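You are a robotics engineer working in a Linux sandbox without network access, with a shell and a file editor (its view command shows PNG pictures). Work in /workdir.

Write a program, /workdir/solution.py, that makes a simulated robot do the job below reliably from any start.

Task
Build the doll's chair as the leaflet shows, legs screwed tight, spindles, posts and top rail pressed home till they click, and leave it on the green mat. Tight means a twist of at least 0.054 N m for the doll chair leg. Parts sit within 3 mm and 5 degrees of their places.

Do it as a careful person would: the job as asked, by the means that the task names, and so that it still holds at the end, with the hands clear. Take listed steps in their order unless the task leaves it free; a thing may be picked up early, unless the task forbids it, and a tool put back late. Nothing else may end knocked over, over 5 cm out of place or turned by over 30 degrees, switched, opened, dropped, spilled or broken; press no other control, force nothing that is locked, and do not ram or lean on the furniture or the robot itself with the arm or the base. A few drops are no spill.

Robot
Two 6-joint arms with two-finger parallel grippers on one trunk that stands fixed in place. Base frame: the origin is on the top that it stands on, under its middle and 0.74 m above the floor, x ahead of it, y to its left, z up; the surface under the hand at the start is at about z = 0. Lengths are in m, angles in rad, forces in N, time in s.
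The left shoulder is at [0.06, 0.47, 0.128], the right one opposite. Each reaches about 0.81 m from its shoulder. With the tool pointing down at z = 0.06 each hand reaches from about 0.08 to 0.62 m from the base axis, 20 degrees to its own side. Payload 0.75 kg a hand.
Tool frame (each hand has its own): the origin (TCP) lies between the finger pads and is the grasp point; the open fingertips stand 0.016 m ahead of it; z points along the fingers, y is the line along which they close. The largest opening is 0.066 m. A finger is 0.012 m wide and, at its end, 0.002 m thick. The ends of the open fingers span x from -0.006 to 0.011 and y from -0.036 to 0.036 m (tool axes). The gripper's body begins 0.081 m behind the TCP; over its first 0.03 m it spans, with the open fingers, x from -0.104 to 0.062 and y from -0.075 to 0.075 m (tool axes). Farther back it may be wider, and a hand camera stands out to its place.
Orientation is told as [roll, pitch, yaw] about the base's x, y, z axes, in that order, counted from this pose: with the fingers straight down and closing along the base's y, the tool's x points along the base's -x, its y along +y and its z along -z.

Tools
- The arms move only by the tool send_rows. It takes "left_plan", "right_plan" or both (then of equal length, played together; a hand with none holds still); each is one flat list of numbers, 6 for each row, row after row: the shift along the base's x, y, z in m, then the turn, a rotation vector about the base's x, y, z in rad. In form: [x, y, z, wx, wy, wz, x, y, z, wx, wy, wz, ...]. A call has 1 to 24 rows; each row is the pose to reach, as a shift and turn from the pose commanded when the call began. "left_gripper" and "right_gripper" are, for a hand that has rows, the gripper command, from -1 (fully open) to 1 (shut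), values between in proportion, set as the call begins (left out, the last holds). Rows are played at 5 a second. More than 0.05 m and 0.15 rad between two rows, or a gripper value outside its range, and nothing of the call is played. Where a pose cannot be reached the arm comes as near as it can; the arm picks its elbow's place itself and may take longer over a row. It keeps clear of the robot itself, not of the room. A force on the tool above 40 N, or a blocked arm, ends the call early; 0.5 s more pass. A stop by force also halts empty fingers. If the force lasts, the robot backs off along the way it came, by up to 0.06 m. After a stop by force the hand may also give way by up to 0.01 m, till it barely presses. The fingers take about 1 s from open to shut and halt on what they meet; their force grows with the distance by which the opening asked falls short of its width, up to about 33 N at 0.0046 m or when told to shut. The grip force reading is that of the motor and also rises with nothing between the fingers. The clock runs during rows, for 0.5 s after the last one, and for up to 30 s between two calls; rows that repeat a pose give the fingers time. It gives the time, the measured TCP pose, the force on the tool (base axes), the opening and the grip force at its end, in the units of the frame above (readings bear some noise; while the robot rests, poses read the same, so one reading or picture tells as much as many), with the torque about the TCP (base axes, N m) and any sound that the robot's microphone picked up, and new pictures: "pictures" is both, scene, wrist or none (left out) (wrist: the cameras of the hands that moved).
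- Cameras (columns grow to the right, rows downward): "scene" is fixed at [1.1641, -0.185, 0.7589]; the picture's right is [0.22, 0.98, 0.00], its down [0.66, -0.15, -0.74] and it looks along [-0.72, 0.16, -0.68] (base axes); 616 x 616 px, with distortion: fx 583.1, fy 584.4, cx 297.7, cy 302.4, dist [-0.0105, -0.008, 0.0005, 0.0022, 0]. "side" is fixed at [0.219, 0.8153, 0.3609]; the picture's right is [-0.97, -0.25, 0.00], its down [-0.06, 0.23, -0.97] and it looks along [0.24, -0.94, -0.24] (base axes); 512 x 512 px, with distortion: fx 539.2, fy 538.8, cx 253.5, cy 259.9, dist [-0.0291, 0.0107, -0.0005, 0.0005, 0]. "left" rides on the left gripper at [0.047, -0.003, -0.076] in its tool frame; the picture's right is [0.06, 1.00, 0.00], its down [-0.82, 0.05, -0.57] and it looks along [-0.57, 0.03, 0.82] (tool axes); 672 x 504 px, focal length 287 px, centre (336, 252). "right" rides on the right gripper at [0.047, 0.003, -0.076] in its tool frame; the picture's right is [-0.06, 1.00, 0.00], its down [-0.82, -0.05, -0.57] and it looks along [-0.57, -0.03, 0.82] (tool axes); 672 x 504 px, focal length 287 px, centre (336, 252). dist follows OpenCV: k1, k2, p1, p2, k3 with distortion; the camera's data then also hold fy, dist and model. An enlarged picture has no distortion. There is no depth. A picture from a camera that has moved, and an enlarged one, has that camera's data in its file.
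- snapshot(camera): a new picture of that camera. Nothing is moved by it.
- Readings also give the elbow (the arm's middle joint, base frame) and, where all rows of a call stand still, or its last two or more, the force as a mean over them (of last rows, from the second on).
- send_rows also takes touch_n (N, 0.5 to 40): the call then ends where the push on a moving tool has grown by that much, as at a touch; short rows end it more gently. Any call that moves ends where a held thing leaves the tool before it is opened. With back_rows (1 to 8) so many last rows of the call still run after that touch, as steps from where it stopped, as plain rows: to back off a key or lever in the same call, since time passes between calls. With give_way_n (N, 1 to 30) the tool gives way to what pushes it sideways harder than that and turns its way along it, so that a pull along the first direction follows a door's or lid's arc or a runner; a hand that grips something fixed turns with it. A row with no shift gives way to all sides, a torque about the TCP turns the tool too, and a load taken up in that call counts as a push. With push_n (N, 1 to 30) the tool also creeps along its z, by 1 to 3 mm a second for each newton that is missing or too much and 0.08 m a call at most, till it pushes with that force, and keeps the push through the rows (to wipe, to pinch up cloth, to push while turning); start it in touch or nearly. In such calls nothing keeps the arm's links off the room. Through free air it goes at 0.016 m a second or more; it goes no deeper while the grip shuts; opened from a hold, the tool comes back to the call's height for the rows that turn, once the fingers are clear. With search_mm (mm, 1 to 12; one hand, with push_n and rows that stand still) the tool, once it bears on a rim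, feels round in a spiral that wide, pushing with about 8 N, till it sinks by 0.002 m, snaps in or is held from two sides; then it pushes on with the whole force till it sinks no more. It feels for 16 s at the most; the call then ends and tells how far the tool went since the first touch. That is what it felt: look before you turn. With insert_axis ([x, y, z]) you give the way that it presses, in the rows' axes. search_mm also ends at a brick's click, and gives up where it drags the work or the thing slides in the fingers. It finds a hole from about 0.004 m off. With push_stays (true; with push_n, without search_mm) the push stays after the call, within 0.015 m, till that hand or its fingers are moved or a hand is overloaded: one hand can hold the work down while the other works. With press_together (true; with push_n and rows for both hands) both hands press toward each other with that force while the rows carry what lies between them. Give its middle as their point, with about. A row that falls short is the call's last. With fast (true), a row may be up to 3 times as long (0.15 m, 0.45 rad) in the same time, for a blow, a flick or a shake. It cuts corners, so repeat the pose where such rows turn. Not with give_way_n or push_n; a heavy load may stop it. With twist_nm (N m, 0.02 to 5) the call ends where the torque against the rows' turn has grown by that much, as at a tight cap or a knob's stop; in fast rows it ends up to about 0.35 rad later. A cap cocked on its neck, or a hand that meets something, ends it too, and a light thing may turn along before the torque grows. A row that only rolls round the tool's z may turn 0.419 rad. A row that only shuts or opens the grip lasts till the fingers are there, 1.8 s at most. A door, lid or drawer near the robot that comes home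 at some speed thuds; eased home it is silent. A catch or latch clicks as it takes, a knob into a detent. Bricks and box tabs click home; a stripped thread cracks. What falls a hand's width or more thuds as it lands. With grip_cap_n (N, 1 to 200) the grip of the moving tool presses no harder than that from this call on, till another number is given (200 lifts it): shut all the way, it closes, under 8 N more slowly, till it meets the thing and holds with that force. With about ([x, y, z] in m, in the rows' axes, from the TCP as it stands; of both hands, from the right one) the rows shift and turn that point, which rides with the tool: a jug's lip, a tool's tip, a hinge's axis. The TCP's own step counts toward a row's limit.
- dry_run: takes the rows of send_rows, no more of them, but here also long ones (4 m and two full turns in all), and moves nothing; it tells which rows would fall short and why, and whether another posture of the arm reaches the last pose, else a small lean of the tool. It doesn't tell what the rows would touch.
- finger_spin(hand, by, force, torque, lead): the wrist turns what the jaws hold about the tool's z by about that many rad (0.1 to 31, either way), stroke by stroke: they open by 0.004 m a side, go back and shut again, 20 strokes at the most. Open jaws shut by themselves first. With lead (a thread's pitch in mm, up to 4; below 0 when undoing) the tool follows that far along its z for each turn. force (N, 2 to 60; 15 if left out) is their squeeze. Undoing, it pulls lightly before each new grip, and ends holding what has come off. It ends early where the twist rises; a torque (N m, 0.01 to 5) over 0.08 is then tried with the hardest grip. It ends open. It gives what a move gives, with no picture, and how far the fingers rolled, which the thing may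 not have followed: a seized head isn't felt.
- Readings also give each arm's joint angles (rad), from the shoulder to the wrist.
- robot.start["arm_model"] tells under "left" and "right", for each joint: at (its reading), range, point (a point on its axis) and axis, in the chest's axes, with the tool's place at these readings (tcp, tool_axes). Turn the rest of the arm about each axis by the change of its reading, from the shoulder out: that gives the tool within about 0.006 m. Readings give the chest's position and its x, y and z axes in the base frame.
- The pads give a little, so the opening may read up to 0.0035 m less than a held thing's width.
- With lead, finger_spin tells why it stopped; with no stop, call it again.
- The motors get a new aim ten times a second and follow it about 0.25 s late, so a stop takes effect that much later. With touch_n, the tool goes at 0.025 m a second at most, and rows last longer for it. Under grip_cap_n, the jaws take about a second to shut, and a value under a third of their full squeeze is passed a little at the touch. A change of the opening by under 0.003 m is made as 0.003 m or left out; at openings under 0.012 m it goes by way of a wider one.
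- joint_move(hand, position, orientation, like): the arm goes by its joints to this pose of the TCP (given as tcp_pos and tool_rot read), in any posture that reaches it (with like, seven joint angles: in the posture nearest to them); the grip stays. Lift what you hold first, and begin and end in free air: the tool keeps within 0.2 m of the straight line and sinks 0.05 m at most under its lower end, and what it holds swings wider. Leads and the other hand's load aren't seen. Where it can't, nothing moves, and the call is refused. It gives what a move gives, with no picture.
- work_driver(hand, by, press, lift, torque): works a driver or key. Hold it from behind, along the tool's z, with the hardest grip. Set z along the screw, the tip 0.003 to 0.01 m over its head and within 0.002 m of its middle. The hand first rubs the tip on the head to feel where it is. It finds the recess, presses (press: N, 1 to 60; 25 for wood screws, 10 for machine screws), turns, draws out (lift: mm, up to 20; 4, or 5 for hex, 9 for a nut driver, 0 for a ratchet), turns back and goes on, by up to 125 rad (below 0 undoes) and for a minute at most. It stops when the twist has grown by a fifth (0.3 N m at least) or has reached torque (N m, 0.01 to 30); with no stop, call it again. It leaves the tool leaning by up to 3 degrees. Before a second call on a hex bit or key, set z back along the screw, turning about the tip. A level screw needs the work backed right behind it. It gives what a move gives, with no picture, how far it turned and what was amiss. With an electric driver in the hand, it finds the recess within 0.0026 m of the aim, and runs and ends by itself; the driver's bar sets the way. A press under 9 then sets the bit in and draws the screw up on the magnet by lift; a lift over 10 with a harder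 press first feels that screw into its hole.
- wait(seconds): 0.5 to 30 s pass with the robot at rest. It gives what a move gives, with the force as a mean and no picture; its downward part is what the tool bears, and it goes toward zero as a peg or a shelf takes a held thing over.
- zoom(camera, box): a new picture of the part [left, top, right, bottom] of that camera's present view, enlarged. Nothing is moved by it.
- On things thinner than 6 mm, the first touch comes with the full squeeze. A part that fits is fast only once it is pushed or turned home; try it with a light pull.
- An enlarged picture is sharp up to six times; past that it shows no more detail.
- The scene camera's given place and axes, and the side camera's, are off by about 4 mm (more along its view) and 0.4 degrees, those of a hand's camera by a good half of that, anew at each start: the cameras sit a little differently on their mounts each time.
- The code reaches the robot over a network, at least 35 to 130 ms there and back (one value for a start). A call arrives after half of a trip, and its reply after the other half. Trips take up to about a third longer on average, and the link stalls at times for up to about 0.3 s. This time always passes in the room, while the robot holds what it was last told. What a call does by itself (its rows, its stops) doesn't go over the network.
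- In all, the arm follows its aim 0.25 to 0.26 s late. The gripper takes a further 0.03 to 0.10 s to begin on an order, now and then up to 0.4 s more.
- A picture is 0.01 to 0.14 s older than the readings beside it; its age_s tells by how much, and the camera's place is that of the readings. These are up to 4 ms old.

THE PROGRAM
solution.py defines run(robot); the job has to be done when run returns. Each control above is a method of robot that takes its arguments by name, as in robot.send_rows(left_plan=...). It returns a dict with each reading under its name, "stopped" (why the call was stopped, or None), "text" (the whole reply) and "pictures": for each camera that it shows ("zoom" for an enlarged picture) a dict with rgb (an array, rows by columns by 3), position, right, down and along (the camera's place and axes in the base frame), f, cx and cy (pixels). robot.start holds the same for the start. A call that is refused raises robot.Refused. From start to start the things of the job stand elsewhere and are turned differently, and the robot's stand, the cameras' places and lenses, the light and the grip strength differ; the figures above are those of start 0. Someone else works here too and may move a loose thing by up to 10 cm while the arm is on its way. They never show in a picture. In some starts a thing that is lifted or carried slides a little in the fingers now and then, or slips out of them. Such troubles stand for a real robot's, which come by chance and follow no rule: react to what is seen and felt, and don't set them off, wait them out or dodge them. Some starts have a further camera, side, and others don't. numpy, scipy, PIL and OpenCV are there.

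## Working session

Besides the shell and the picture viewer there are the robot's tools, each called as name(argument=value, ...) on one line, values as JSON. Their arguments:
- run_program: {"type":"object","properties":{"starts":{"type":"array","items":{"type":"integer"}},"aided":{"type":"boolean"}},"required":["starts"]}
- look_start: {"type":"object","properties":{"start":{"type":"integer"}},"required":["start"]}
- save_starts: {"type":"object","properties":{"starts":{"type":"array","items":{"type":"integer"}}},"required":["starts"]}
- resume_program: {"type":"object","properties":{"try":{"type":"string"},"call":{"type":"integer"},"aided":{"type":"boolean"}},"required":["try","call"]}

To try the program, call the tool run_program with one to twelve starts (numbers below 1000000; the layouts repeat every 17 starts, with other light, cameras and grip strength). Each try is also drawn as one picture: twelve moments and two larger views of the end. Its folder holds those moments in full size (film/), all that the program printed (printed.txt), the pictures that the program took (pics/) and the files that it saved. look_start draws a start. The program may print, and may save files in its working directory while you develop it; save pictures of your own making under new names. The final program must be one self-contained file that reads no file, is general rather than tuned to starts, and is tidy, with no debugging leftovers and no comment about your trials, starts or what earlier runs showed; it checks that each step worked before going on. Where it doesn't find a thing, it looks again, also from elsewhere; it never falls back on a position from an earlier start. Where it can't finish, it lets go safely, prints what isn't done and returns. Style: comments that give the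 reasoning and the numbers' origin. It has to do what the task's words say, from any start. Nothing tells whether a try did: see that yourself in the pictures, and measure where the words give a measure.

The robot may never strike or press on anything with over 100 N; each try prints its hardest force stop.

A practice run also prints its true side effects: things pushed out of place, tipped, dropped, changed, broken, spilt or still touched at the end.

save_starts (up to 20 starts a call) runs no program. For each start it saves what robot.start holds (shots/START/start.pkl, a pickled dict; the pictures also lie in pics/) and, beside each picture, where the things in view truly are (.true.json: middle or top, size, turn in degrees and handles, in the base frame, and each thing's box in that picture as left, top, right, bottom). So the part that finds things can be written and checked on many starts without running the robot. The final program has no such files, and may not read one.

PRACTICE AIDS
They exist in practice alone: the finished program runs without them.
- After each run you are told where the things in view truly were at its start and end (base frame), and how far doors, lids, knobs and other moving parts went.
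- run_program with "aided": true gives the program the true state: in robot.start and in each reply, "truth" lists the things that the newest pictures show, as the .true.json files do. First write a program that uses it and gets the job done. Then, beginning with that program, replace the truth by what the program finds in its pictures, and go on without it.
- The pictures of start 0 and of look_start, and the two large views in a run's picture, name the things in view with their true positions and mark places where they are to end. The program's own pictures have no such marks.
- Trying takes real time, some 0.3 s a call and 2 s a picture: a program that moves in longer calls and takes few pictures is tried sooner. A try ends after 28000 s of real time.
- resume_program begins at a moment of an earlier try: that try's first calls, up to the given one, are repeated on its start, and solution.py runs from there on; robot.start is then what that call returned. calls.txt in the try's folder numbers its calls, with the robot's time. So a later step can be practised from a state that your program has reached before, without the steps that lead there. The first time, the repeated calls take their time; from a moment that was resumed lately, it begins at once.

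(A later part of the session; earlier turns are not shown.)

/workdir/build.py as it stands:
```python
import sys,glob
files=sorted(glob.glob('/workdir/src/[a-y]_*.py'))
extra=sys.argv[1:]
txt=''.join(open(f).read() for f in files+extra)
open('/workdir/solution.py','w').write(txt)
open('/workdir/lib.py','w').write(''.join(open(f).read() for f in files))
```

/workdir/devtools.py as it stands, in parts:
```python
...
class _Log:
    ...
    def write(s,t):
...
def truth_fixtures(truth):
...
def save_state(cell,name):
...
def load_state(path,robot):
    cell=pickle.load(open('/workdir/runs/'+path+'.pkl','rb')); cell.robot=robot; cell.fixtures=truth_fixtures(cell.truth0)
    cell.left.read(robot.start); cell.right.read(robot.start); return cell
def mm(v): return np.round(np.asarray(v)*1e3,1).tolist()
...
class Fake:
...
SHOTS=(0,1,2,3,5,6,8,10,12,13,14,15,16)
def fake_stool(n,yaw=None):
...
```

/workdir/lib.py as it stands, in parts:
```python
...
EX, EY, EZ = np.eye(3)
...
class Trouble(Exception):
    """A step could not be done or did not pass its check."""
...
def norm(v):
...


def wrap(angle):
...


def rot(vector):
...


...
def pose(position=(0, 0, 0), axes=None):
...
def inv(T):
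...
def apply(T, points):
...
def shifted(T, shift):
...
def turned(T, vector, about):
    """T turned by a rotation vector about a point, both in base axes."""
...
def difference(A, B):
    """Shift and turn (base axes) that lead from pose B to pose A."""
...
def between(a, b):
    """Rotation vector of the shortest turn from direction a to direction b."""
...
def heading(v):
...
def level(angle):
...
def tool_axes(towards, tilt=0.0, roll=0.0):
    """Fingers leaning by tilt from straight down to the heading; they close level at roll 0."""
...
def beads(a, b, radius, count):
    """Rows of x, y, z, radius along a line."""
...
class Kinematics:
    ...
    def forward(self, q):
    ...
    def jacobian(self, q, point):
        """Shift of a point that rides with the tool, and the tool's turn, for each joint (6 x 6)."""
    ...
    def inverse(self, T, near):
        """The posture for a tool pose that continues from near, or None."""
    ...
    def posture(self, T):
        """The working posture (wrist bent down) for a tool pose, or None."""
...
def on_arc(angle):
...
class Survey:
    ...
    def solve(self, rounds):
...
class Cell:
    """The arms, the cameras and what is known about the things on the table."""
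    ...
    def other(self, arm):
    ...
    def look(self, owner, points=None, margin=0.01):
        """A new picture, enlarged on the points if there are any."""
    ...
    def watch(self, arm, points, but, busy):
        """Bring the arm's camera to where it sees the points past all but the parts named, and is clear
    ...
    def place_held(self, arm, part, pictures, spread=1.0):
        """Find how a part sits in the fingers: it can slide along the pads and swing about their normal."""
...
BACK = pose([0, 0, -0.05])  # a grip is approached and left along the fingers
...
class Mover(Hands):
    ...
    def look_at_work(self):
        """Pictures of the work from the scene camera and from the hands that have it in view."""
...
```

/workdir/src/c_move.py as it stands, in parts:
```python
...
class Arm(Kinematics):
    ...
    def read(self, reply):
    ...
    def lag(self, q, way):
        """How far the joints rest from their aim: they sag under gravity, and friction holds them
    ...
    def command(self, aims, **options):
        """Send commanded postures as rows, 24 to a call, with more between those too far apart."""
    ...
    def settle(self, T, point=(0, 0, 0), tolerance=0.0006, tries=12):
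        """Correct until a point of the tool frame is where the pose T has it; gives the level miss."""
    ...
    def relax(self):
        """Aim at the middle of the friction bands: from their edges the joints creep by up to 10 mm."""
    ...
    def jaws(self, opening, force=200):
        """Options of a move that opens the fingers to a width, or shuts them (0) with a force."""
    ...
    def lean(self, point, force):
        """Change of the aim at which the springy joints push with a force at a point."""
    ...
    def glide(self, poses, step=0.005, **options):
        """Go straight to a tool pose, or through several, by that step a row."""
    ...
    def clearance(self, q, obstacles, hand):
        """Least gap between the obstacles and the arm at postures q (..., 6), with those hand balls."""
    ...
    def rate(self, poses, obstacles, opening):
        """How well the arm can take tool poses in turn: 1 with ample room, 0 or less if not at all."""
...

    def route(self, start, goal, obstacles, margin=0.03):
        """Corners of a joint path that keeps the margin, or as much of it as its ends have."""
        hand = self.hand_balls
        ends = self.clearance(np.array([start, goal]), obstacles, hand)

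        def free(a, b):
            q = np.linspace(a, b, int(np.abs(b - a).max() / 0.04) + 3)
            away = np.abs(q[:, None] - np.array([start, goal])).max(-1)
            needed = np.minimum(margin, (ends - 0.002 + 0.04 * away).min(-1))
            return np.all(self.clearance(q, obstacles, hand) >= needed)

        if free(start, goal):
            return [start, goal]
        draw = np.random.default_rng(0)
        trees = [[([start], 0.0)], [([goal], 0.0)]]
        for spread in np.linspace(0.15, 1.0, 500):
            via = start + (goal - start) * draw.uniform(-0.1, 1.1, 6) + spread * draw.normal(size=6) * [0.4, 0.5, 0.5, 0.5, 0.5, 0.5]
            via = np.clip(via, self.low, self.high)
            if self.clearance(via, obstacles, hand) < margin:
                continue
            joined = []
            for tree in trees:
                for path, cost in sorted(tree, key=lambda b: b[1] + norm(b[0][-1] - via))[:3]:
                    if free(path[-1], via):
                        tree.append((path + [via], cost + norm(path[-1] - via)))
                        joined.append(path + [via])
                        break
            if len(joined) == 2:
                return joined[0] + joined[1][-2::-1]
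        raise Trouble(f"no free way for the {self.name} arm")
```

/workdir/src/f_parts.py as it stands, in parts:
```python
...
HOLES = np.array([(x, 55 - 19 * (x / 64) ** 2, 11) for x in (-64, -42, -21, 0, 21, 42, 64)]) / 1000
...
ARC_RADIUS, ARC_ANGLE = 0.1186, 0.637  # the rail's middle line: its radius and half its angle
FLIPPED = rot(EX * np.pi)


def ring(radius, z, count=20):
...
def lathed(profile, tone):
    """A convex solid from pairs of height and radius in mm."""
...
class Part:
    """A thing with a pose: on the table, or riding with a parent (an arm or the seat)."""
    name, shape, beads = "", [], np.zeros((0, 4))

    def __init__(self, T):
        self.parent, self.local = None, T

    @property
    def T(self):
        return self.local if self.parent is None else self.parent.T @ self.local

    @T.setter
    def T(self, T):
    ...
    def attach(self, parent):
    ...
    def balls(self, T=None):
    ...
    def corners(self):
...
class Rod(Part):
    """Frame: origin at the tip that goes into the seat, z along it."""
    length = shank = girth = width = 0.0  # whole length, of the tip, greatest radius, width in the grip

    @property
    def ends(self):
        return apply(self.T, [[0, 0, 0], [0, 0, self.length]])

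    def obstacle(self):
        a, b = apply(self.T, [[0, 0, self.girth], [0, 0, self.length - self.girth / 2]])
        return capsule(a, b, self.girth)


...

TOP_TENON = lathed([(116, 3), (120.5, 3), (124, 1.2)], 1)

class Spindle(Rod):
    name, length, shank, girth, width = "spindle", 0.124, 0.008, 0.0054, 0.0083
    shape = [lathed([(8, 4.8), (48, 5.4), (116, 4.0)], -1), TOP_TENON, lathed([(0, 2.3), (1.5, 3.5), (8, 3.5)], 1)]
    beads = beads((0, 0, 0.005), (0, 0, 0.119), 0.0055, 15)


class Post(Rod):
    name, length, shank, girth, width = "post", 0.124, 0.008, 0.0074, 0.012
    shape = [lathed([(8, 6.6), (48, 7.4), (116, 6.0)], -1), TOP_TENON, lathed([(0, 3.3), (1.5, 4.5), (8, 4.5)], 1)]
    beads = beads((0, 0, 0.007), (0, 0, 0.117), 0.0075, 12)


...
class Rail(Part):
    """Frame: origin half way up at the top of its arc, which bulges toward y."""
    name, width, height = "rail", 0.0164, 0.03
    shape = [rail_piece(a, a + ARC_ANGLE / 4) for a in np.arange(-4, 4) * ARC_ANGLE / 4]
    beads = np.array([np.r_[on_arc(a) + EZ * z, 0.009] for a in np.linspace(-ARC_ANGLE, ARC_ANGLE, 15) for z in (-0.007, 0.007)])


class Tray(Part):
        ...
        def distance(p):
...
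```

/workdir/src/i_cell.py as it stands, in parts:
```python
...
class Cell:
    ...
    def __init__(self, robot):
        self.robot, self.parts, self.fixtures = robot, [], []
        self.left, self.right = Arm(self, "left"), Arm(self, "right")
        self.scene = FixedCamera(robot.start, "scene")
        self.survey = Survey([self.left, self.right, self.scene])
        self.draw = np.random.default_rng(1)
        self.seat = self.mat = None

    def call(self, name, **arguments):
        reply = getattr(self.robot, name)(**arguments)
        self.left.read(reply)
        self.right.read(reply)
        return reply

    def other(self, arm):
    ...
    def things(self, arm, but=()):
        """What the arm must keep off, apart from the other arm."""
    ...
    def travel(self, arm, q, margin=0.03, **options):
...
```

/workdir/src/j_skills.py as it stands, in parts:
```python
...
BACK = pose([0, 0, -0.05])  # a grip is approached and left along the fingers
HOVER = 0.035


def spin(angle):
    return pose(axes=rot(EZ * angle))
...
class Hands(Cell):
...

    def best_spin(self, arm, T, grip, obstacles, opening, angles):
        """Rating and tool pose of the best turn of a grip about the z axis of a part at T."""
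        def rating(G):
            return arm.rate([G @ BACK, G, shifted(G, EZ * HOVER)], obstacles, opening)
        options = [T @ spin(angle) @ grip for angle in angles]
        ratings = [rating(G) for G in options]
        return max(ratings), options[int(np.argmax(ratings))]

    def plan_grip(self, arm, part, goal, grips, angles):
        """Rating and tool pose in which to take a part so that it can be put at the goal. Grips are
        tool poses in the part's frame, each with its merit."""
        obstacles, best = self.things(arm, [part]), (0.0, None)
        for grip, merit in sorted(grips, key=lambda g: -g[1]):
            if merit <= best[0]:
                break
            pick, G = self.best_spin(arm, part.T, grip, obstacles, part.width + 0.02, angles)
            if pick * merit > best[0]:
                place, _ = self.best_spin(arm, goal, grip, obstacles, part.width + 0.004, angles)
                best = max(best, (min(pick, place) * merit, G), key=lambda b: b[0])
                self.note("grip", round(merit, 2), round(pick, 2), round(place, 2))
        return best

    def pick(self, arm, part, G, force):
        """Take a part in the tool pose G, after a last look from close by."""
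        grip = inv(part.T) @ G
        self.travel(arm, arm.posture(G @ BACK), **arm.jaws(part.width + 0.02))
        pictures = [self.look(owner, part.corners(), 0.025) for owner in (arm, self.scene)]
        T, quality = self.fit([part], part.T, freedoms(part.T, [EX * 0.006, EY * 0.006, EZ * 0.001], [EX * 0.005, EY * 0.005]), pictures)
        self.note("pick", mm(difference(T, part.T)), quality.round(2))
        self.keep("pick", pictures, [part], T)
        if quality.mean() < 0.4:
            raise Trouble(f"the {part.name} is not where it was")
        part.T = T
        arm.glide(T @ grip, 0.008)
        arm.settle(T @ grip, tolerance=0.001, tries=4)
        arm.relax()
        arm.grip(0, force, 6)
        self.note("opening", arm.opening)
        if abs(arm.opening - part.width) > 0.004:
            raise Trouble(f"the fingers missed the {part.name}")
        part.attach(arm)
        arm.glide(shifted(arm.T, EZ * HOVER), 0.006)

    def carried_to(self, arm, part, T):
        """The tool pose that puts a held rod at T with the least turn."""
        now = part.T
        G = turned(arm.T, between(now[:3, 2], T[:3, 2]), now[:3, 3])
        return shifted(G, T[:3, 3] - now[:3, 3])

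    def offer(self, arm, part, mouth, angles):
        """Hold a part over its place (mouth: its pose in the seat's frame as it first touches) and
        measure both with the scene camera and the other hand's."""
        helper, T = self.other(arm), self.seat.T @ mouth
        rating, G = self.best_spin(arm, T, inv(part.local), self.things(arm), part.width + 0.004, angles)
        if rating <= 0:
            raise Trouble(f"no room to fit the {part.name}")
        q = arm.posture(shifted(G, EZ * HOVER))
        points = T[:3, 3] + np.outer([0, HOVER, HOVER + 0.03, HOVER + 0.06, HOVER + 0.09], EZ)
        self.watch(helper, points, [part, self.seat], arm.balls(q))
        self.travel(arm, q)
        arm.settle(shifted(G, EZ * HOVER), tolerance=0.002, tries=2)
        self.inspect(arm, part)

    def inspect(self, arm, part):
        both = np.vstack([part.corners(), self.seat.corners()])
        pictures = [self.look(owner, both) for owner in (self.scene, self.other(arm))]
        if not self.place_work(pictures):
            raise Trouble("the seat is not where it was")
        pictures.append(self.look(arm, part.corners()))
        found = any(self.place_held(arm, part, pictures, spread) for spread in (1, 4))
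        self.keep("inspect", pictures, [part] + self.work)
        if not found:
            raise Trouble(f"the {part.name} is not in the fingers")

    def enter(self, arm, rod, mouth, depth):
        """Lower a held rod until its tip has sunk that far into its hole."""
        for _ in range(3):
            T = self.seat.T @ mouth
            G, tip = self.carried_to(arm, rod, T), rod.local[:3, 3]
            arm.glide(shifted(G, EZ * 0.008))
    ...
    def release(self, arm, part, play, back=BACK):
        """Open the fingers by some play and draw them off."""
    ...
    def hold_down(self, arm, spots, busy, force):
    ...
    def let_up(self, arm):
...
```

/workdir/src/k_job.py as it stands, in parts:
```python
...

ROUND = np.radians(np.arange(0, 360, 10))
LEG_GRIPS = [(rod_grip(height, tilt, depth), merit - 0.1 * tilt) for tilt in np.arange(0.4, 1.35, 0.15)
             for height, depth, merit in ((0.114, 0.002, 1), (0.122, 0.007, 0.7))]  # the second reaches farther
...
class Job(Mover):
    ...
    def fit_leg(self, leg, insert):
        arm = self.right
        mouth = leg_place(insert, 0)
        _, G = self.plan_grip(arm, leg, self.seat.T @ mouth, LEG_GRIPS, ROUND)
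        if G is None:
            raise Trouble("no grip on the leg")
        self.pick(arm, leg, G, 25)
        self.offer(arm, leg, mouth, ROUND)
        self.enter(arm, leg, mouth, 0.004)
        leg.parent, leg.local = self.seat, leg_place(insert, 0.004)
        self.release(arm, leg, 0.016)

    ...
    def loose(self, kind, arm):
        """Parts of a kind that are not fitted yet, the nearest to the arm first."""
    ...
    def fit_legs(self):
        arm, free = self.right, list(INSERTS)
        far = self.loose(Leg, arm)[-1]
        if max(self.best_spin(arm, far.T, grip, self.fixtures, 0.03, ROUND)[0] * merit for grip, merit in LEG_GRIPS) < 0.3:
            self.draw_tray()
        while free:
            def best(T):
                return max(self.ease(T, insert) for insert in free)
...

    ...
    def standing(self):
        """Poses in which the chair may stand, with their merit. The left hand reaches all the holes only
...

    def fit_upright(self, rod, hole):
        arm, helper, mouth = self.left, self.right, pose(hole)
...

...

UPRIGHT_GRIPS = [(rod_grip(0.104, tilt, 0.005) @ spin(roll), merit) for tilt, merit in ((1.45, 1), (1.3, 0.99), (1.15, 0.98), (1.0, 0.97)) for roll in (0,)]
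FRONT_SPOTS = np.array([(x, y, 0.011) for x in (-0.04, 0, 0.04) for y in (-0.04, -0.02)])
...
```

```bash
cd /workdir; python3 - <<'E'
s=open('src/f_parts.py').read()
s=s.replace("TOP_TENON = lathed([(116, 3), (120.5, 3), (124, 1.2)], 1)","TOP_TENON = lathed([(117, 3), (121, 3), (124, 1.4)], 1)")
s=s.replace('"spindle", 0.124, 0.008,','"spindle", 0.124, 0.009,').replace('"post", 0.124, 0.008,','"post", 0.124, 0.009,')
s=s.replace("[(8, 4.8), (48, 5.4), (116, 4.0)]","[(9, 4.8), (49, 5.4), (117, 4.0)]").replace("(1.5, 3.5), (8, 3.5)","(1.5, 3.5), (9, 3.5)")
s=s.replace("[(8, 6.6), (48, 7.4), (116, 6.0)]","[(9, 6.6), (49, 7.4), (117, 6.0)]").replace("(1.5, 4.5), (8, 4.5)","(1.5, 4.5), (9, 4.5)")
s=s.replace("0.0054, 0.0083","0.0054, 0.008").replace("0.0074, 0.012","0.0074, 0.0115")
open('src/f_parts.py','w').write(s)

s=open('src/c_move.py').read()
old=s[s.index("    def route(self"):]
new='''    def route(self, start, goal, obstacles, margin=0.03):
        """Corners of a joint path that keeps the margin, or near its ends as much of it as they have.
        Trees of random postures grow from both ends till they meet."""
        hand, tips, draw = self.hand_balls, np.array([start, goal]), self.cell.draw
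        ends = self.clearance(tips, obstacles, hand)

        def free(a, b):
            q = np.linspace(a, b, int(np.abs(b - a).max() / 0.03) + 3)
            away = np.abs(q[:, None] - tips).max(-1)
            needed = np.minimum(margin, (ends - 0.002 + 1.3 * margin * away).min(-1))
            return all(np.all(self.clearance(q[part], obstacles, hand) >= needed[part]) for part in (slice(None, None, -6), slice(None)))

        def shortened(path):
            skip = next(i for i in range(len(path) - 1, 0, -1) if i == 1 or free(path[0], path[i]))
            return path[:1] + (shortened(path[skip:]) if skip < len(path) - 1 else path[-1:])

        if free(start, goal):
            return [start, goal]
        trees = [[[start]], [[goal]]]
        for spread in np.linspace(0.15, 1.0, 900):
            fewest = min(trees, key=len)
            via = (start + (goal - start) * draw.uniform(-0.1, 1.1, 6) + 0.5 * spread * draw.normal(size=6) if draw.random() < 0.6
                   else fewest[draw.integers(len(fewest))][-1] + 0.15 * draw.normal(size=6))
            via, joined = np.clip(via, self.low, self.high), []
            for tree in trees if free(via, via) else ():
                for path in sorted(tree, key=lambda path: norm(path[-1] - via) + 0.2 * len(path))[:3]:
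                    if free(path[-1], via):
                        tree.append(path + [via])
                        joined.append(tree[-1])
                        break
            if len(joined) == 2:
                return shortened(joined[0] + joined[1][-2::-1])
        if margin < 0.012:
            raise Trouble(f"no free way for the {self.name} arm")
        return self.route(start, goal, obstacles, margin / 2)
'''
open('src/c_move.py','w').write(s.replace(old,new))

s=open('src/i_cell.py').read()
s=s.replace("        self.seat = self.mat = None\n","        self.seat = self.mat = None\n        self.clicks = 0\n")
s=s.replace("        self.right.read(reply)\n        return reply","        self.right.read(reply)\n        self.clicks += any(sound in str(reply.get(\"heard\")) for sound in (\"snap\", \"click\"))\n        return reply")
open('src/i_cell.py','w').write(s)

s=open('src/j_skills.py').read()
old=s[s.index("    def plan_grip(self"):s.index("    def pick(self")]
new='''    def plan_grip(self, arm, parts, goal, grips, angles):
        """Which of some like parts to take, and in what tool pose, so that it can be put at the goal. Grips
        are tool poses in the part's frame, each with its merit."""
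        best = (0.0, None, None)
        for grip, merit in sorted(grips, key=lambda g: -g[1]):
            if merit <= best[0]:
                break
            place, _ = self.best_spin(arm, goal, grip, self.things(arm), parts[0].width + 0.004, angles)
            for part in parts:
                if place * merit > best[0]:
                    pick, G = self.best_spin(arm, part.T, grip, self.things(arm, [part]), part.width + 0.02, angles)
                    best = max(best, (min(pick, place) * merit, part, G), key=lambda b: b[0])
                    self.note("grip", round(merit, 2), round(pick, 2), round(place, 2))
        if best[1] is None:
            raise Trouble(f"no grip on a {parts[0].name}")
        return best[1:]

'''
s=s.replace(old,new)
s+='''
    def push(self, arm, G, point, most):
        """Push down on a point with a force that grows up to the most, or till something clicks, and keep
        the hand from drifting aside from G. Gives how far below G it got."""
        q, trim, clicks = arm.inverse(G, arm.q), np.zeros(6), self.clicks
        rest = q - arm.lag(q, arm.way)
        for force in np.arange(3, most + 1, 3):
            arm.command([rest + trim + arm.lean(point, -EZ * force)])
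            miss = difference(G, arm.T)
            self.note("push", force, mm(miss), arm.force)
            # At a reading of 40 N the robot would stop by itself and lose its aim.
            if self.clicks > clicks or miss[2] > 0.012 or norm(arm.force) > 33:
                break
            trim += 0.6 * np.linalg.solve(arm.jacobian(arm.q, arm.T[:3, 3]), miss * [1, 1, 0, 1, 1, 1])
        arm.command([rest + share * (arm.aim - rest) for share in (0.66, 0.33, 0)])
        arm.relax()
        return miss[2]

    def press_top(self, arm, part, top, travel):
        """Press a part home with the flank of the shut fingers; a grip slides on it at 22 N. Its top is at
        that point and has that far to go. Tells whether it went."""
        obstacles, options = self.things(arm, [part]), []
        for tilt, angle in itertools.product((1.2, 1.3), ROUND):
            axes = tool_axes(heading(arm.T[:3, 2]) + angle, tilt)
            G = pose(top - axes @ FLANK, axes)
            rating = min(arm.rate([shifted(G, EZ * 0.015), G], obstacles, 0.0), 0.5) * (1 - 0.2 * abs(wrap(angle)))
            options.append((rating, G))
        rating, G = max(options, key=lambda option: option[0])
        if rating <= 0:
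            raise Trouble(f"no room to press the {part.name}")
        self.travel(arm, arm.posture(shifted(G, EZ * 0.015)), 0.01, **arm.jaws(0))
        arm.settle(shifted(G, EZ * 0.004), FLANK, 0.001, 4)
        arm.glide(G, 0.002, free=False)
        clicks = self.clicks
        sunk = self.push(arm, G, top, 48)
        self.note("pressed", round(rating, 2), mm(sunk), self.clicks - clicks, self.true(part))
        arm.glide(shifted(G, EZ * 0.025))
        return self.clicks > clicks or abs(sunk - travel - 0.0005) < 0.002
'''
s=s.replace("HOVER = 0.035\n","HOVER = 0.035\nROUND = np.radians(np.arange(0, 360, 10))\nFLANK = np.array([0.0115, 0, 0.002])  # on the lower side of the shut fingers, which is level at a tilt of 1.3\n")
open('src/j_skills.py','w').write(s)

s=open('src/k_job.py').read()
s=s.replace("ROUND = np.radians(np.arange(0, 360, 10))\n","")
s=s.replace('''        _, G = self.plan_grip(arm, leg, self.seat.T @ mouth, LEG_GRIPS, ROUND)
        if G is None:
            raise Trouble("no grip on the leg")
''','''        _, G = self.plan_grip(arm, [leg], self.seat.T @ mouth, LEG_GRIPS, ROUND)
''')
old=s[s.index("    def fit_upright(self"):s.index("UPRIGHT_GRIPS = ")]
new='''    def steady(self, arm, busy):
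        """Hold the seat's front down: the holes lie behind the rear legs, so a push on them tips the chair."""
        spots = [(apply(self.seat.T, spot), 1 - 4 * norm(spot[:2] - [0, -0.04])) for spot in FRONT_SPOTS]
        self.hold_down(arm, spots, busy, 8)

    def fit_upright(self, kind, hole):
        arm, helper, mouth = self.left, self.right, pose(hole)
        home, started = pose(hole - EZ * kind.shank), pose(hole - EZ * 0.004)
        rod, G = self.plan_grip(arm, self.loose(kind, arm), self.seat.T @ home, UPRIGHT_GRIPS, ROUND)
        self.pick(arm, rod, G, 200)
        self.offer(arm, rod, mouth, ROUND)
        self.enter(arm, rod, mouth, 0.0)
        self.steady(helper, arm.balls())
        G = self.carried_to(arm, rod, self.seat.T @ started)
        self.note("started", mm(self.push(arm, G, G[:3, 3], 12)))
        rod.parent, rod.local = self.seat, started
        self.release(arm, rod, 0.005, inv(arm.T) @ shifted(arm.T, EZ * 0.045))
        if not self.press_top(arm, rod, rod.ends[1], kind.shank - 0.004):
            raise Trouble(f"the {rod.name} does not click home")
        rod.local = home
        self.let_up(helper)


'''
s=s.replace(old,new)
open('src/k_job.py','w').write(s)
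s=open('devtools.py').read()
s=s.replace("cell.robot=robot; cell.fixtures=truth_fixtures(cell.truth0)","cell.robot=robot; cell.clicks=0; cell.fixtures=truth_fixtures(cell.truth0)")
open('devtools.py','w').write(s)
E
python3 build.py; cat > e3.py <<'E'
import sys; sys.path.insert(0,'/workdir')
from devtools import *
@guarded
def run(robot):
    cell=load_state('028_start3/up',robot)
    for i in (1,2,3,4,5,0,6):
        cell.fit_upright(Post if i in (0,6) else Spindle,HOLES[i])
    save_state(cell,'rods')
E
cp e3.py solution.py
```

```text
(no output)
```

resume_program(try="028_start3", call=642, aided=true)

```text
start 3: the program ran to its end; ended at 1596 s after 392 calls; force stops 0; side effects: none; picture: runs/032_start3/film.png
truly, at the start (base frame, m): green mat top [0.435, -0.071, 0.005], turned -62.0 degrees; doll chair seat middle [0.435, -0.071, 0.016], turned -62.0 degrees; doll chair leg middle [0.753, -0.268, 0.074], turned 136.0 degrees; doll chair leg middle [0.688, -0.205, 0.074], turned 136.0 degrees; doll chair leg middle [0.701, -0.322, 0.074], turned 136.0 degrees; doll chair leg middle [0.636, -0.259, 0.074], turned 136.0 degrees; corner post middle [0.247, 0.079, 0.069], turned 128.0 degrees; thin spindle middle [0.328, 0.122, 0.069], turned 128.0 degrees; thin spindle middle [0.297, 0.162, 0.069], turned 128.0 degrees; thin spindle middle [0.211, 0.127, 0.069], turned 128.0 degrees; thin spindle middle [0.267, 0.202, 0.069], turned 128.0 degrees; thin spindle middle [0.236, 0.241, 0.069], turned 128.0 degrees; corner post middle [0.174, 0.175, 0.069], turned 128.0 degrees; top rail middle [0.579, -0.38, 0.021], turned 124.0 degrees; leaflet middle [0.165, -0.247, 0.133], turned 126.0 degrees; green mat middle [0.435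, -0.071, 0.003], turned -62.0 degrees
truly, at the end (base frame, m): green mat top [0.433, -0.071, 0.005], turned -62.0 degrees; doll chair seat middle [0.42, -0.052, 0.141], turned 35.0 degrees; doll chair leg middle [0.355, -0.05, 0.071], turned -77.0 degrees; doll chair leg middle [0.401, -0.125, 0.071], turned 58.0 degrees; doll chair leg middle [0.495, -0.058, 0.071], turned 155.0 degrees; doll chair leg middle [0.44, 0.01, 0.071], turned -122.0 degrees; corner post middle [0.451, 0.014, 0.205], turned 153.0 degrees; thin spindle middle [0.428, 0.01, 0.205], turned 154.0 degrees; thin spindle middle [0.389, -0.007, 0.205], turned 125.0 degrees; thin spindle middle [0.407, 0.003, 0.205], turned 165.0 degrees; thin spindle middle [0.359, -0.038, 0.205], turned 164.0 degrees; thin spindle middle [0.373, -0.021, 0.205], turned 125.0 degrees; corner post middle [0.347, -0.06, 0.205], turned 126.0 degrees; top rail middle [0.546, -0.391, 0.021], turned 124.0 degrees; green mat middle [0.433, -0.071, 0.003], turned -62.0 degrees; leaflet middle [0.165, -0.247, 0.133], turned 126.0 degrees
state rods after call 392 t 1595.6
```

```bash
cd /workdir; cat runs/032_start3/notes.txt | grep -v "work\|discs\|push\|held \[" | cut -c1-150 | head -120
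```

```text
[0 1031s] grip 1 0.92 1.0
[0 1031s] grip 1 1.0 1.0
[5 1044s] pick [2.6, 0.6, 0.1, -0.0, -0.2, 0.0] [0.6  0.81]
[9 1051s] opening 0.0074
[23 1075s] enter [0.3, 0.1] [1.2, -0.2, -0.1]
[26 1075s] entered [0.1, -0.2, -0.2]
[26 1075s] hold 0.97 [448.7, -82.9, 152.0]
[31 1086s] held down [0.0, -0.4, -0.1]
[37 1092s] started 0.4
   >> 49 send_rows ['heard: snap']
[52 1108s] pressed 0.5 4.5 1 ([0.361, -0.038, 0.205], 165.0, 1, [0.143, 0.267])
[54 1113s] grip 1 0.92 0.72
[57 1118s] pick [3.0, 1.4, 0.0, 1.2, 1.8, 0.0] [0.74 0.8 ]
[64 1129s] opening 0.0075
[78 1156s] enter [0.1, 1.2] [0.1, 0.3, -1.2]
[81 1156s] entered [0.0, -0.1, -1.3]
[81 1156s] hold 0.97 [447.6, -83.3, 152.0]
[86 1169s] held down [-0.5, 0.1, 0.1]
[92 1174s] started 1.1
   >> 108 send_rows ['heard: snap']
[111 1195s] pressed 0.5 5.8 1 ([0.375, -0.021, 0.205], 126.0, 1, [0.143, 0.267])
[113 1199s] grip 1 0.27 0.43
[113 1199s] grip 1 1.0 0.43
[116 1203s] pick [3.0, 0.9, 0.1, 0.5, 0.4, 0.0] [0.57 0.81]
[121 1211s] opening 0.0075
[132 1229s] enter [0.4, 0.7] [-0.6, -1.1, -0.7]
[135 1229s] entered [0.0, -0.3, -0.7]
[135 1229s] hold 0.97 [447.8, -83.6, 152.0]
[139 1237s] held down [-0.5, 0.8, 0.0]
[145 1243s] started -0.1
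   >> 159 send_rows ['heard: snap']
[162 1261s] pressed 0.5 4.0 1 ([0.39, -0.008, 0.205], 125.0, 0, [0.143, 0.267])
[164 1265s] grip 1 1.0 0.44
[168 1272s] pick [2.2, 1.1, -0.1, 1.2, 1.4, 0.0] [0.66 0.81]
[171 1278s] opening 0.0075
[184 1298s] enter [0.6, -0.0] [1.2, -0.9, 0.0]
[187 1298s] entered [0.1, -0.3, -0.2]
[187 1298s] hold 0.97 [447.0, -84.2, 152.0]
[191 1306s] held down [0.1, -1.5, -0.0]
[197 1311s] started 0.0
   >> 213 send_rows ['heard: snap']
[216 1332s] pressed 0.5 5.5 1 ([0.407, 0.002, 0.205], 165.0, 1, [0.143, 0.267])
[218 1336s] grip 1 1.0 0.55
[221 1341s] pick [2.7, 1.4, 0.1, 0.8, 1.0, 0.0] [0.77 0.8 ]
[226 1349s] opening 0.0075
[236 1366s] enter [0.5, 0.7] [0.6, -0.6, -0.7]
[239 1366s] entered [0.4, -0.6, -0.6]
[239 1366s] hold 0.97 [446.6, -84.3, 152.0]
[243 1376s] held down [1.4, -1.1, -0.1]
[249 1382s] started 0.7
   >> 262 send_rows ['heard: snap']
[265 1400s] pressed 0.5 5.4 1 ([0.427, 0.01, 0.205], 154.0, 1, [0.143, 0.267])
[267 1404s] grip 1 0.99 0.56
[267 1404s] grip 0.99 1.0 0.59
[272 1420s] pick [2.8, 0.6, -0.1, 1.4, -0.3, 0.0] [0.61 0.74]
[275 1426s] opening 0.011
[294 1458s] enter [0.2, -0.2] [0.1, -0.2, 0.2]
[297 1458s] entered [0.5, -0.0, -0.3]
[297 1458s] hold 0.94 [446.4, -84.0, 152.0]
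[301 1469s] held down [-1.1, -0.0, -0.1]
[307 1474s] started 0.4
   >> 325 send_rows ['heard: snap']
[328 1496s] pressed 0.5 5.9 1 ([0.347, -0.06, 0.205], 126.0, 0, [0.143, 0.267])
[330 1501s] grip 1 1.0 0.66
[336 1518s] pick [3.6, 1.8, -2.6, 1.8, -5.1, 0.0] [0.66 0.92]
[340 1525s] opening 0.0112
[358 1555s] enter [0.4, -0.6] [0.4, -0.8, 0.6]
[361 1555s] entered [-0.5, -0.6, 1.1]
[361 1555s] hold 0.94 [446.5, -84.2, 152.0]
[366 1567s] held down [0.6, -0.1, -0.0]
[372 1573s] started 0.4
   >> 387 send_rows ['heard: snap']
[390 1592s] pressed 0.5 5.4 1 ([0.451, 0.014, 0.205], 153.0, 0, [0.143, 0.267])
```

```bash
cd /workdir
cat > t1.py <<'E'
from devtools import *
import sys
Cell.note=lambda s,*a:None
for n in SHOTS[int(sys.argv[1])::2]:
    c=fake_stool(n); c.seat.T=c.standing()[0][0]; R=c.right
    for i,h in enumerate(HOLES):
        K=Post if i in(0,6) else Spindle; r=c.loose(K,c.left)[0]; r.parent,r.local=c.seat,pose(h-EZ*.009)
    rail=[p for p in c.parts if p.name=='rail'][0]; goal=c.seat.T@pose(HOLES[3]+EZ*(0.108+.015))
    out=[]
    for a in (0,-0.2,-0.4):
        best=(-9,)
        for tilt in np.arange(0.2,1.11,.15):
          for roll in (0,np.pi):
            g=pose(on_arc(a)+EZ*0.013,tool_axes(-a,tilt,roll))
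            r=[R.rate([G@BACK,G,shifted(G,EZ*.03)],c.fixtures,0.03) for G in (rail.T@g,goal@g)]
            best=max(best,(round(min(r),2),round(tilt,2),int(roll),np.round(r,2).tolist()))
        out.append(best)
    print(n,mm(rail.T[:2,3]),round(np.degrees(heading(rail.T[:3,0]))),out)
E
(python3 t1.py 0 > view/o0.txt & python3 t1.py 1 > view/o1.txt; wait); cat view/o0.txt view/o1.txt
```

```text
0 [594.5, -353.7] 139 [(-9.0, 1.1, 3, [-9.0, 0.98]), (-9.0, 1.1, 3, [-9.0, 0.73]), (-9.0, 1.1, 3, [-9.0, 0.51])]
2 [558.2, -326.4] 137 [(-9.0, 1.1, 3, [-9.0, 1.0]), (-9.0, 1.1, 3, [-9.0, 0.81]), (-9.0, 1.1, 3, [-9.0, -9.0])]
5 [568.1, -319.6] 108 [(0.69, 0.8, 0, [0.69, 1.0]), (0.37, 0.65, 3, [0.37, 0.82]), (0.09, 0.2, 0, [0.09, 0.62])]
8 [614.1, -371.2] 143 [(-9.0, 1.1, 3, [-9.0, 0.89]), (-9.0, 1.1, 3, [-9.0, 0.67]), (-9.0, 1.1, 3, [-9.0, 0.68])]
12 [609.9, -380.1] 142 [(-9.0, 1.1, 3, [-9.0, 0.94]), (-9.0, 1.1, 3, [-9.0, 0.7]), (-9.0, 1.1, 3, [-9.0, 0.64])]
14 [587.9, -298.6] -25 [(1.0, 0.8, 0, [1.0, 1.0]), (1.0, 0.65, 0, [1.0, 1.0]), (0.97, 0.5, 0, [0.97, 1.0])]
16 [591.8, -346.9] 141 [(-9.0, 1.1, 3, [-9.0, 0.97]), (-9.0, 1.1, 3, [-9.0, 0.72]), (-9.0, 1.1, 3, [-9.0, 0.56])]
1 [604.2, -349.0] 150 [(-9.0, 1.1, 3, [-9.0, 1.0]), (-9.0, 1.1, 3, [-9.0, 0.9]), (-9.0, 1.1, 3, [-9.0, 0.66])]
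3 [569.5, -386.4] 124 [(-9.0, 1.1, 3, [-9.0, 0.99]), (-9.0, 1.1, 3, [-9.0, 0.73]), (-9.0, 1.1, 3, [-9.0, 0.5])]
6 [569.5, -323.7] 132 [(-9.0, 1.1, 3, [-9.0, 0.97]), (-9.0, 1.1, 3, [-9.0, 0.73]), (-9.0, 1.1, 3, [-9.0, 0.6])]
10 [622.2, -387.1] 122 [(-9.0, 1.1, 3, [-9.0, 0.84]), (-9.0, 1.1, 3, [-9.0, -9.0]), (-9.0, 1.1, 3, [-9.0, 0.75])]
13 [589.8, -409.9] 141 [(-9.0, 1.1, 3, [-9.0, 0.77]), (-9.0, 1.1, 3, [-9.0, -9.0]), (-9.0, 1.1, 3, [-9.0, 0.8])]
15 [621.3, -389.5] 138 [(-9.0, 1.1, 3, [-9.0, 1.0]), (-9.0, 1.1, 3, [-9.0, 0.77]), (-9.0, 1.1, 3, [-9.0, -9.0])]
```

```bash
cd /workdir; python3 - <<'E'
s=open('src/f_parts.py').read()
s=s.replace('''    name, shape, beads = "", [], np.zeros((0, 4))
''','''    name, shape, beads = "", [], np.zeros((0, 4))
    spins = [0.0]  # turns about its z axis that leave it the same
''')
s=s.replace('''    length = shank = girth = width = 0.0  # whole length, of the tip, greatest radius, width in the grip
''','''    length = shank = girth = width = 0.0  # whole length, of the tip, greatest radius, width in the grip
    spins = ROUND
''')
s=s.replace("FLIPPED = rot(EX * np.pi)\n","FLIPPED = rot(EX * np.pi)\nROUND = np.radians(np.arange(0, 360, 10))\n")
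s=s.replace('"rail", 0.0164, 0.03','"rail", 0.017, 0.03')
open('src/f_parts.py','w').write(s)

s=open('src/j_skills.py').read()
s=s.replace("ROUND = np.radians(np.arange(0, 360, 10))\n","")
old=s[s.index("    def best_spin(self"):s.index("    def pick(self")]
new='''    def best_spin(self, arm, part, T, grip, obstacles, play):
        """Rating and tool pose of the best way to have a grip on a part at T, with that play of the fingers."""
        options = [T @ spin(angle) @ grip for angle in part.spins]
        ratings = [arm.rate([G @ BACK, G, shifted(G, EZ * HOVER)], obstacles, part.width + play) for G in options]
        return max(ratings), options[int(np.argmax(ratings))]

    def plan_grip(self, arm, parts, goal, grips):
        """Rating, part and tool pose of the best way to take one of some like parts so that it can be put
        at the goal. Grips are tool poses in the part's frame, each with its merit."""
        best = (0.0, None, None)
        for grip, merit in sorted(grips, key=lambda g: -g[1]):
            if merit <= best[0]:
                break
            place, _ = self.best_spin(arm, parts[0], goal, grip, self.things(arm, parts[:1]), 0.004)
            for part in parts:
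                if place * merit > best[0]:
                    pick, G = self.best_spin(arm, part, part.T, grip, self.things(arm, [part]), 0.02)
                    best = max(best, (min(pick, place) * merit, part, G), key=lambda b: b[0])
        return best

'''
s=s.replace(old,new)
s=s.replace("[EX * 0.005, EY * 0.005]), pictures)","[EX * 0.005, EY * 0.005, EZ * 0.05]), pictures)")
old=s[s.index("    def carried_to(self"):s.index("    def inspect(self")]
new='''    def carried_to(self, arm, part, T):
        """The tool pose that puts a held part at T with the least turn."""
        now = part.T
        turn = between(now[:3, 2], T[:3, 2]) if isinstance(part, Rod) else difference(T, now)[3:]
        return shifted(turned(arm.T, turn, now[:3, 3]), T[:3, 3] - now[:3, 3])

    def bring(self, arm, part, T):
        """The posture that holds a part just above a pose."""
        rating, G = self.best_spin(arm, part, T, inv(part.local), self.things(arm), 0.004)
        if rating <= 0:
            raise Trouble(f"no room for the hand with the {part.name}")
        return arm.posture(shifted(G, EZ * HOVER))

    def offer(self, arm, part, mouth):
        """Hold a part over its place (mouth: its pose in the seat's frame as it first touches) and
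        measure both with the scene camera and the other hand's."""
        T = self.seat.T @ mouth
        q = self.bring(arm, part, T)
        points = np.vstack([T[:3, 3], apply(shifted(T, EZ * HOVER), part.beads[::3, :3])])
        self.watch(self.other(arm), points, [part, self.seat], arm.balls(q))
        self.travel(arm, q)
        arm.settle(arm.forward(q), tolerance=0.002, tries=2)
        self.inspect(arm, part)

    def lay(self, arm, part, T):
        """Put a held part down."""
        self.travel(arm, self.bring(arm, part, T), 0.02)
        self.place_held(arm, part, [self.look(owner, part.corners()) for owner in (self.scene, arm)])
        G = self.carried_to(arm, part, T)
        arm.glide(shifted(G, EZ * 0.008))
        arm.settle(shifted(G, EZ * 0.005), tolerance=0.002, tries=2)
        arm.glide(shifted(G, -EZ * 0.002), 0.002, free=False)
        part.parent, part.local = None, T
        self.release(arm, part, 0.02)

'''
s=s.replace(old,new)
open('src/j_skills.py','w').write(s)

s=open('src/k_job.py').read()
s=s.replace("_, G = self.plan_grip(arm, [leg], self.seat.T @ mouth, LEG_GRIPS, ROUND)","_, _, G = self.plan_grip(arm, [leg], self.seat.T @ mouth, LEG_GRIPS)")
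s=s.replace("self.offer(arm, leg, mouth, ROUND)","self.offer(arm, leg, mouth)").replace("self.offer(arm, rod, mouth, ROUND)","self.offer(arm, rod, mouth)")
s=s.replace("self.best_spin(arm, far.T, grip, self.fixtures, 0.03, ROUND)","self.best_spin(arm, far, far.T, grip, self.fixtures, 0.014)")
s=s.replace("rod, G = self.plan_grip(arm, self.loose(kind, arm), self.seat.T @ home, UPRIGHT_GRIPS, ROUND)","_, rod, G = self.plan_grip(arm, self.loose(kind, arm), self.seat.T @ home, UPRIGHT_GRIPS)")
s=s.replace('''

UPRIGHT_GRIPS''','''
    def restage(self, arm, part, goal, grips, places):
        """Lay a part at the one of some places from which it can best be taken to its goal."""
        now, best = part.T, (0.0,)
        for T in places:
            part.T = T
            room = min((distance(part.balls()[:, :3] + EZ * 0.004) - part.beads[:, 3]).min() for distance in self.things(arm, [part]))
            second = room > 0.002 and self.plan_grip(arm, [part], goal, grips)[0]
            part.T = now
            if second > best[0]:
                first, _, G = self.plan_grip(arm, [part], T, grips)
                best = max(best, (min(first, second), T, G), key=lambda b: b[0])
        self.note("restage", best[0])
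        if len(best) == 1:
            raise Trouble(f"no grip on the {part.name}")
        self.pick(arm, part, best[2], 200)
        self.lay(arm, part, best[1])

    def fit_rail(self):
        arm, rail = self.right, self.loose(Rail, self.right)[0]
        home = pose(HOLES[3] + EZ * (0.108 + Rail.height / 2))
        mouth = shifted(home, EZ * 0.007)
        rating, _, G = self.plan_grip(arm, [rail], self.seat.T @ home, RAIL_GRIPS)
        if rating < 0.3:
            places = [self.tray.T @ pose([x, 0.092, self.tray.floor + Rail.height / 2]) @ spin(angle) @ pose([0, 0.012, 0])
                      for x in (-0.02, 0, 0.02) for angle in (0, np.pi)]
            self.restage(arm, rail, self.seat.T @ home, RAIL_GRIPS, places)
            rating, _, G = self.plan_grip(arm, [rail], self.seat.T @ home, RAIL_GRIPS)
        self.note("rail", rating)
        self.pick(arm, rail, G, 200)
        self.offer(arm, rail, mouth)
        self.enter(arm, rail, mouth, 0.002)
        self.note(self.true(rail))
        G = self.carried_to(arm, rail, self.seat.T @ shifted(home, EZ * 0.003))
        self.note("started", mm(self.push(arm, G, G[:3, 3], 15)), self.true(rail))
        rail.attach(self.seat)
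        self.release(arm, rail, 0.016)
        self.note(self.true(rail))
        self.keep("rail", self.look_at_work(), [rail])
        self.press_top(arm, rail, apply(rail.T, EZ * Rail.height / 2), 0.003)
        self.note(self.true(rail), self.true(self.seat))


def rail_grip(angle, tilt, roll):
    """Tool pose in the rail's frame, leaning along it. The part of the fingers that lies on the rail has
    its middle at that angle of the arc."""
    return pose(on_arc(angle) + level(-angle) * 0.012 * tilt ** 3 + EZ * 0.013, tool_axes(-angle, tilt, roll))


RAIL_GRIPS = [(rail_grip(angle, tilt, roll), 1 - abs(angle) - 0.3 * abs(tilt))
              for angle in (0, -0.2, 0.2) for tilt in np.arange(-0.75, 0.8, 0.15) for roll in (0, np.pi)]
UPRIGHT_GRIPS''')
open('src/k_job.py','w').write(s)
E
python3 build.py; cat > t1.py <<'E'
from devtools import *
import sys
Cell.note=lambda s,*a:print(*a,end=' ')
class Done(Exception): pass
def pick(s,arm,part,G,f): print('pick',mm((inv(part.T)@G)[:3,3]),round(np.arccos(-G[2,2]),2),end=' ')
def lay(s,arm,part,T): part.T=T
def offer(*a): raise Done
Job.pick=pick; Job.lay=lay; Job.offer=offer
for n in SHOTS[int(sys.argv[1])::2]:
    c=fake_stool(n); c.seat.T=c.standing()[0][0]; R=c.right
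    for i,h in enumerate(HOLES):
        K=Post if i in(0,6) else Spindle; r=c.loose(K,c.left)[0]; r.parent,r.local=c.seat,pose(h-EZ*.009)
    t=time.time()
    try: c.fit_rail()
    except Done: pass
    except Trouble as e: print(e)
    print(n,round(time.time()-t,1))
E
(python3 t1.py 0 > view/o0.txt & python3 t1.py 1 > view/o1.txt; wait); cat view/o0.txt view/o1.txt
```

```text
restage 0.10079643183804628 pick [0.0, 0.0, 13.0] 0.0 rail 0.7748975322454786 pick [2.6, 0.0, 13.0] 0.6 0 0.5
restage 0.6555673731583477 pick [0.0, 0.0, 13.0] 0.0 rail 0.736200601210895 pick [5.1, 0.0, 13.0] 0.75 2 0.6
rail 0.5462133492855015 pick [28.5, -3.4, 13.0] 0.75 5 0.1
restage 0.0 no grip on the rail
8 0.4
restage 0.0 no grip on the rail
12 0.4
rail 0.7362006012108943 pick [5.1, 0.0, 13.0] 0.75 14 0.0
restage 0.16190630682684867 pick [0.0, 0.0, 13.0] 0.0 rail 0.7362006012108979 pick [5.1, 0.0, 13.0] 0.75 16 0.5
restage 0.82 pick [0.0, 0.0, 13.0] 0.0 rail 0.82 pick [2.6, -0.0, 13.0] 0.6 1 0.3
restage 0.33137762104566154 pick [-23.6, -2.4, 13.0] 0.0 rail 0.6545760136963065 pick [2.6, -0.0, 13.0] 0.6 3 0.6
restage 0.773483585059874 pick [0.0, 0.0, 13.0] 0.0 rail 0.773483585059874 pick [5.1, 0.0, 13.0] 0.75 6 0.1
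restage 0.0 no grip on the rail
10 0.4
restage 0.06896994018287049 pick [0.0, 0.0, 13.0] 0.0 rail 0.6489337985245452 pick [2.6, -0.0, 13.0] 0.6 13 0.4
restage 0.0 no grip on the rail
15 0.5
```

```bash
cd /workdir; python3 - <<'E'
from devtools import *
seen={}
for n in SHOTS:
    for t in Fake(n).truth: seen.setdefault(t['name'],[]).append((n,t))
for k,v in seen.items(): print(k,len(v),{a:b for a,b in v[0][1].items() if a!='box'})
print([(n,t['centre'],t['yaw'],t['size']) for k,v in seen.items() if 'tray' in k for n,t in v])
print([(n,'side' in Fake(n).start['pictures']) for n in SHOTS])
E
rm -f view/a.png; python3 mont.py view/a.png 3 1.0 shots/{0,1,6,10,13,15}/pics/*scene.png
```

```text
green mat 17 {'name': 'green mat', 'top': [0.434, -0.086, 0.005], 'size': [0.22, 0.2], 'yaw': 139.0}
doll chair seat 13 {'name': 'doll chair seat', 'centre': [0.434, -0.086, 0.016], 'size': [0.164, 0.14, 0.022], 'yaw': 139.0, 'tilt': 180, 'foot_top_z': [0.005, 0.027]}
doll chair leg 52 {'name': 'doll chair leg', 'centre': [0.743, -0.251, 0.074], 'size': [0.022, 0.022, 0.132], 'yaw': 139.0, 'tilt': 180, 'foot_top_z': [0.008, 0.14]}
corner post 26 {'name': 'corner post', 'centre': [0.261, 0.074, 0.069], 'size': [0.015, 0.015, 0.124], 'yaw': 145.0, 'tilt': 0, 'foot_top_z': [0.007, 0.131]}
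thin spindle 65 {'name': 'thin spindle', 'centre': [0.325, 0.139, 0.069], 'size': [0.011, 0.011, 0.124], 'yaw': 145.0, 'tilt': 0, 'foot_top_z': [0.007, 0.131]}
top rail 13 {'name': 'top rail', 'centre': [0.602, -0.345, 0.021], 'size': [0.159, 0.04, 0.03], 'yaw': 139.0, 'tilt': 0, 'foot_top_z': [0.006, 0.036]}
spindle tray 11 {'name': 'spindle tray', 'centre': [0.223, 0.124, 0.008], 'size': [0.25, 0.29, 0.016], 'yaw': 145.0, 'tilt': 0, 'foot_top_z': [0.0, 0.016]}
leaflet 11 {'name': 'leaflet', 'centre': [0.189, -0.297, 0.133], 'size': [0.42, 0.193, 0.265], 'yaw': 144.0, 'tilt': 0, 'foot_top_z': [0.0, 0.265]}
[(0, [0.223, 0.124, 0.008], 145.0, [0.25, 0.29, 0.016]), (1, [0.213, 0.132, 0.008], 129.0, [0.25, 0.29, 0.016]), (5, [0.211, 0.135, 0.008], 133.0, [0.25, 0.29, 0.016]), (6, [0.219, 0.133, 0.008], 134.0, [0.25, 0.29, 0.016]), (8, [0.208, 0.146, 0.008], 129.0, [0.25, 0.29, 0.016]), (10, [0.265, 0.102, 0.008], 135.0, [0.25, 0.29, 0.016]), (12, [0.21, 0.124, 0.008], 134.0, [0.25, 0.29, 0.016]), (13, [0.256, 0.104, 0.008], 140.0, [0.25, 0.29, 0.016]), (14, [0.229, 0.139, 0.008], 132.0, [0.25, 0.29, 0.016]), (15, [0.238, 0.103, 0.008], 129.0, [0.25, 0.29, 0.016]), (16, [0.207, 0.128, 0.008], 132.0, [0.25, 0.29, 0.016])]
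[(0, True), (1, True), (2, True), (3, True), (5, True), (6, True), (8, True), (10, True), (12, True), (13, True), (14, True), (15, True), (16, True)]
```

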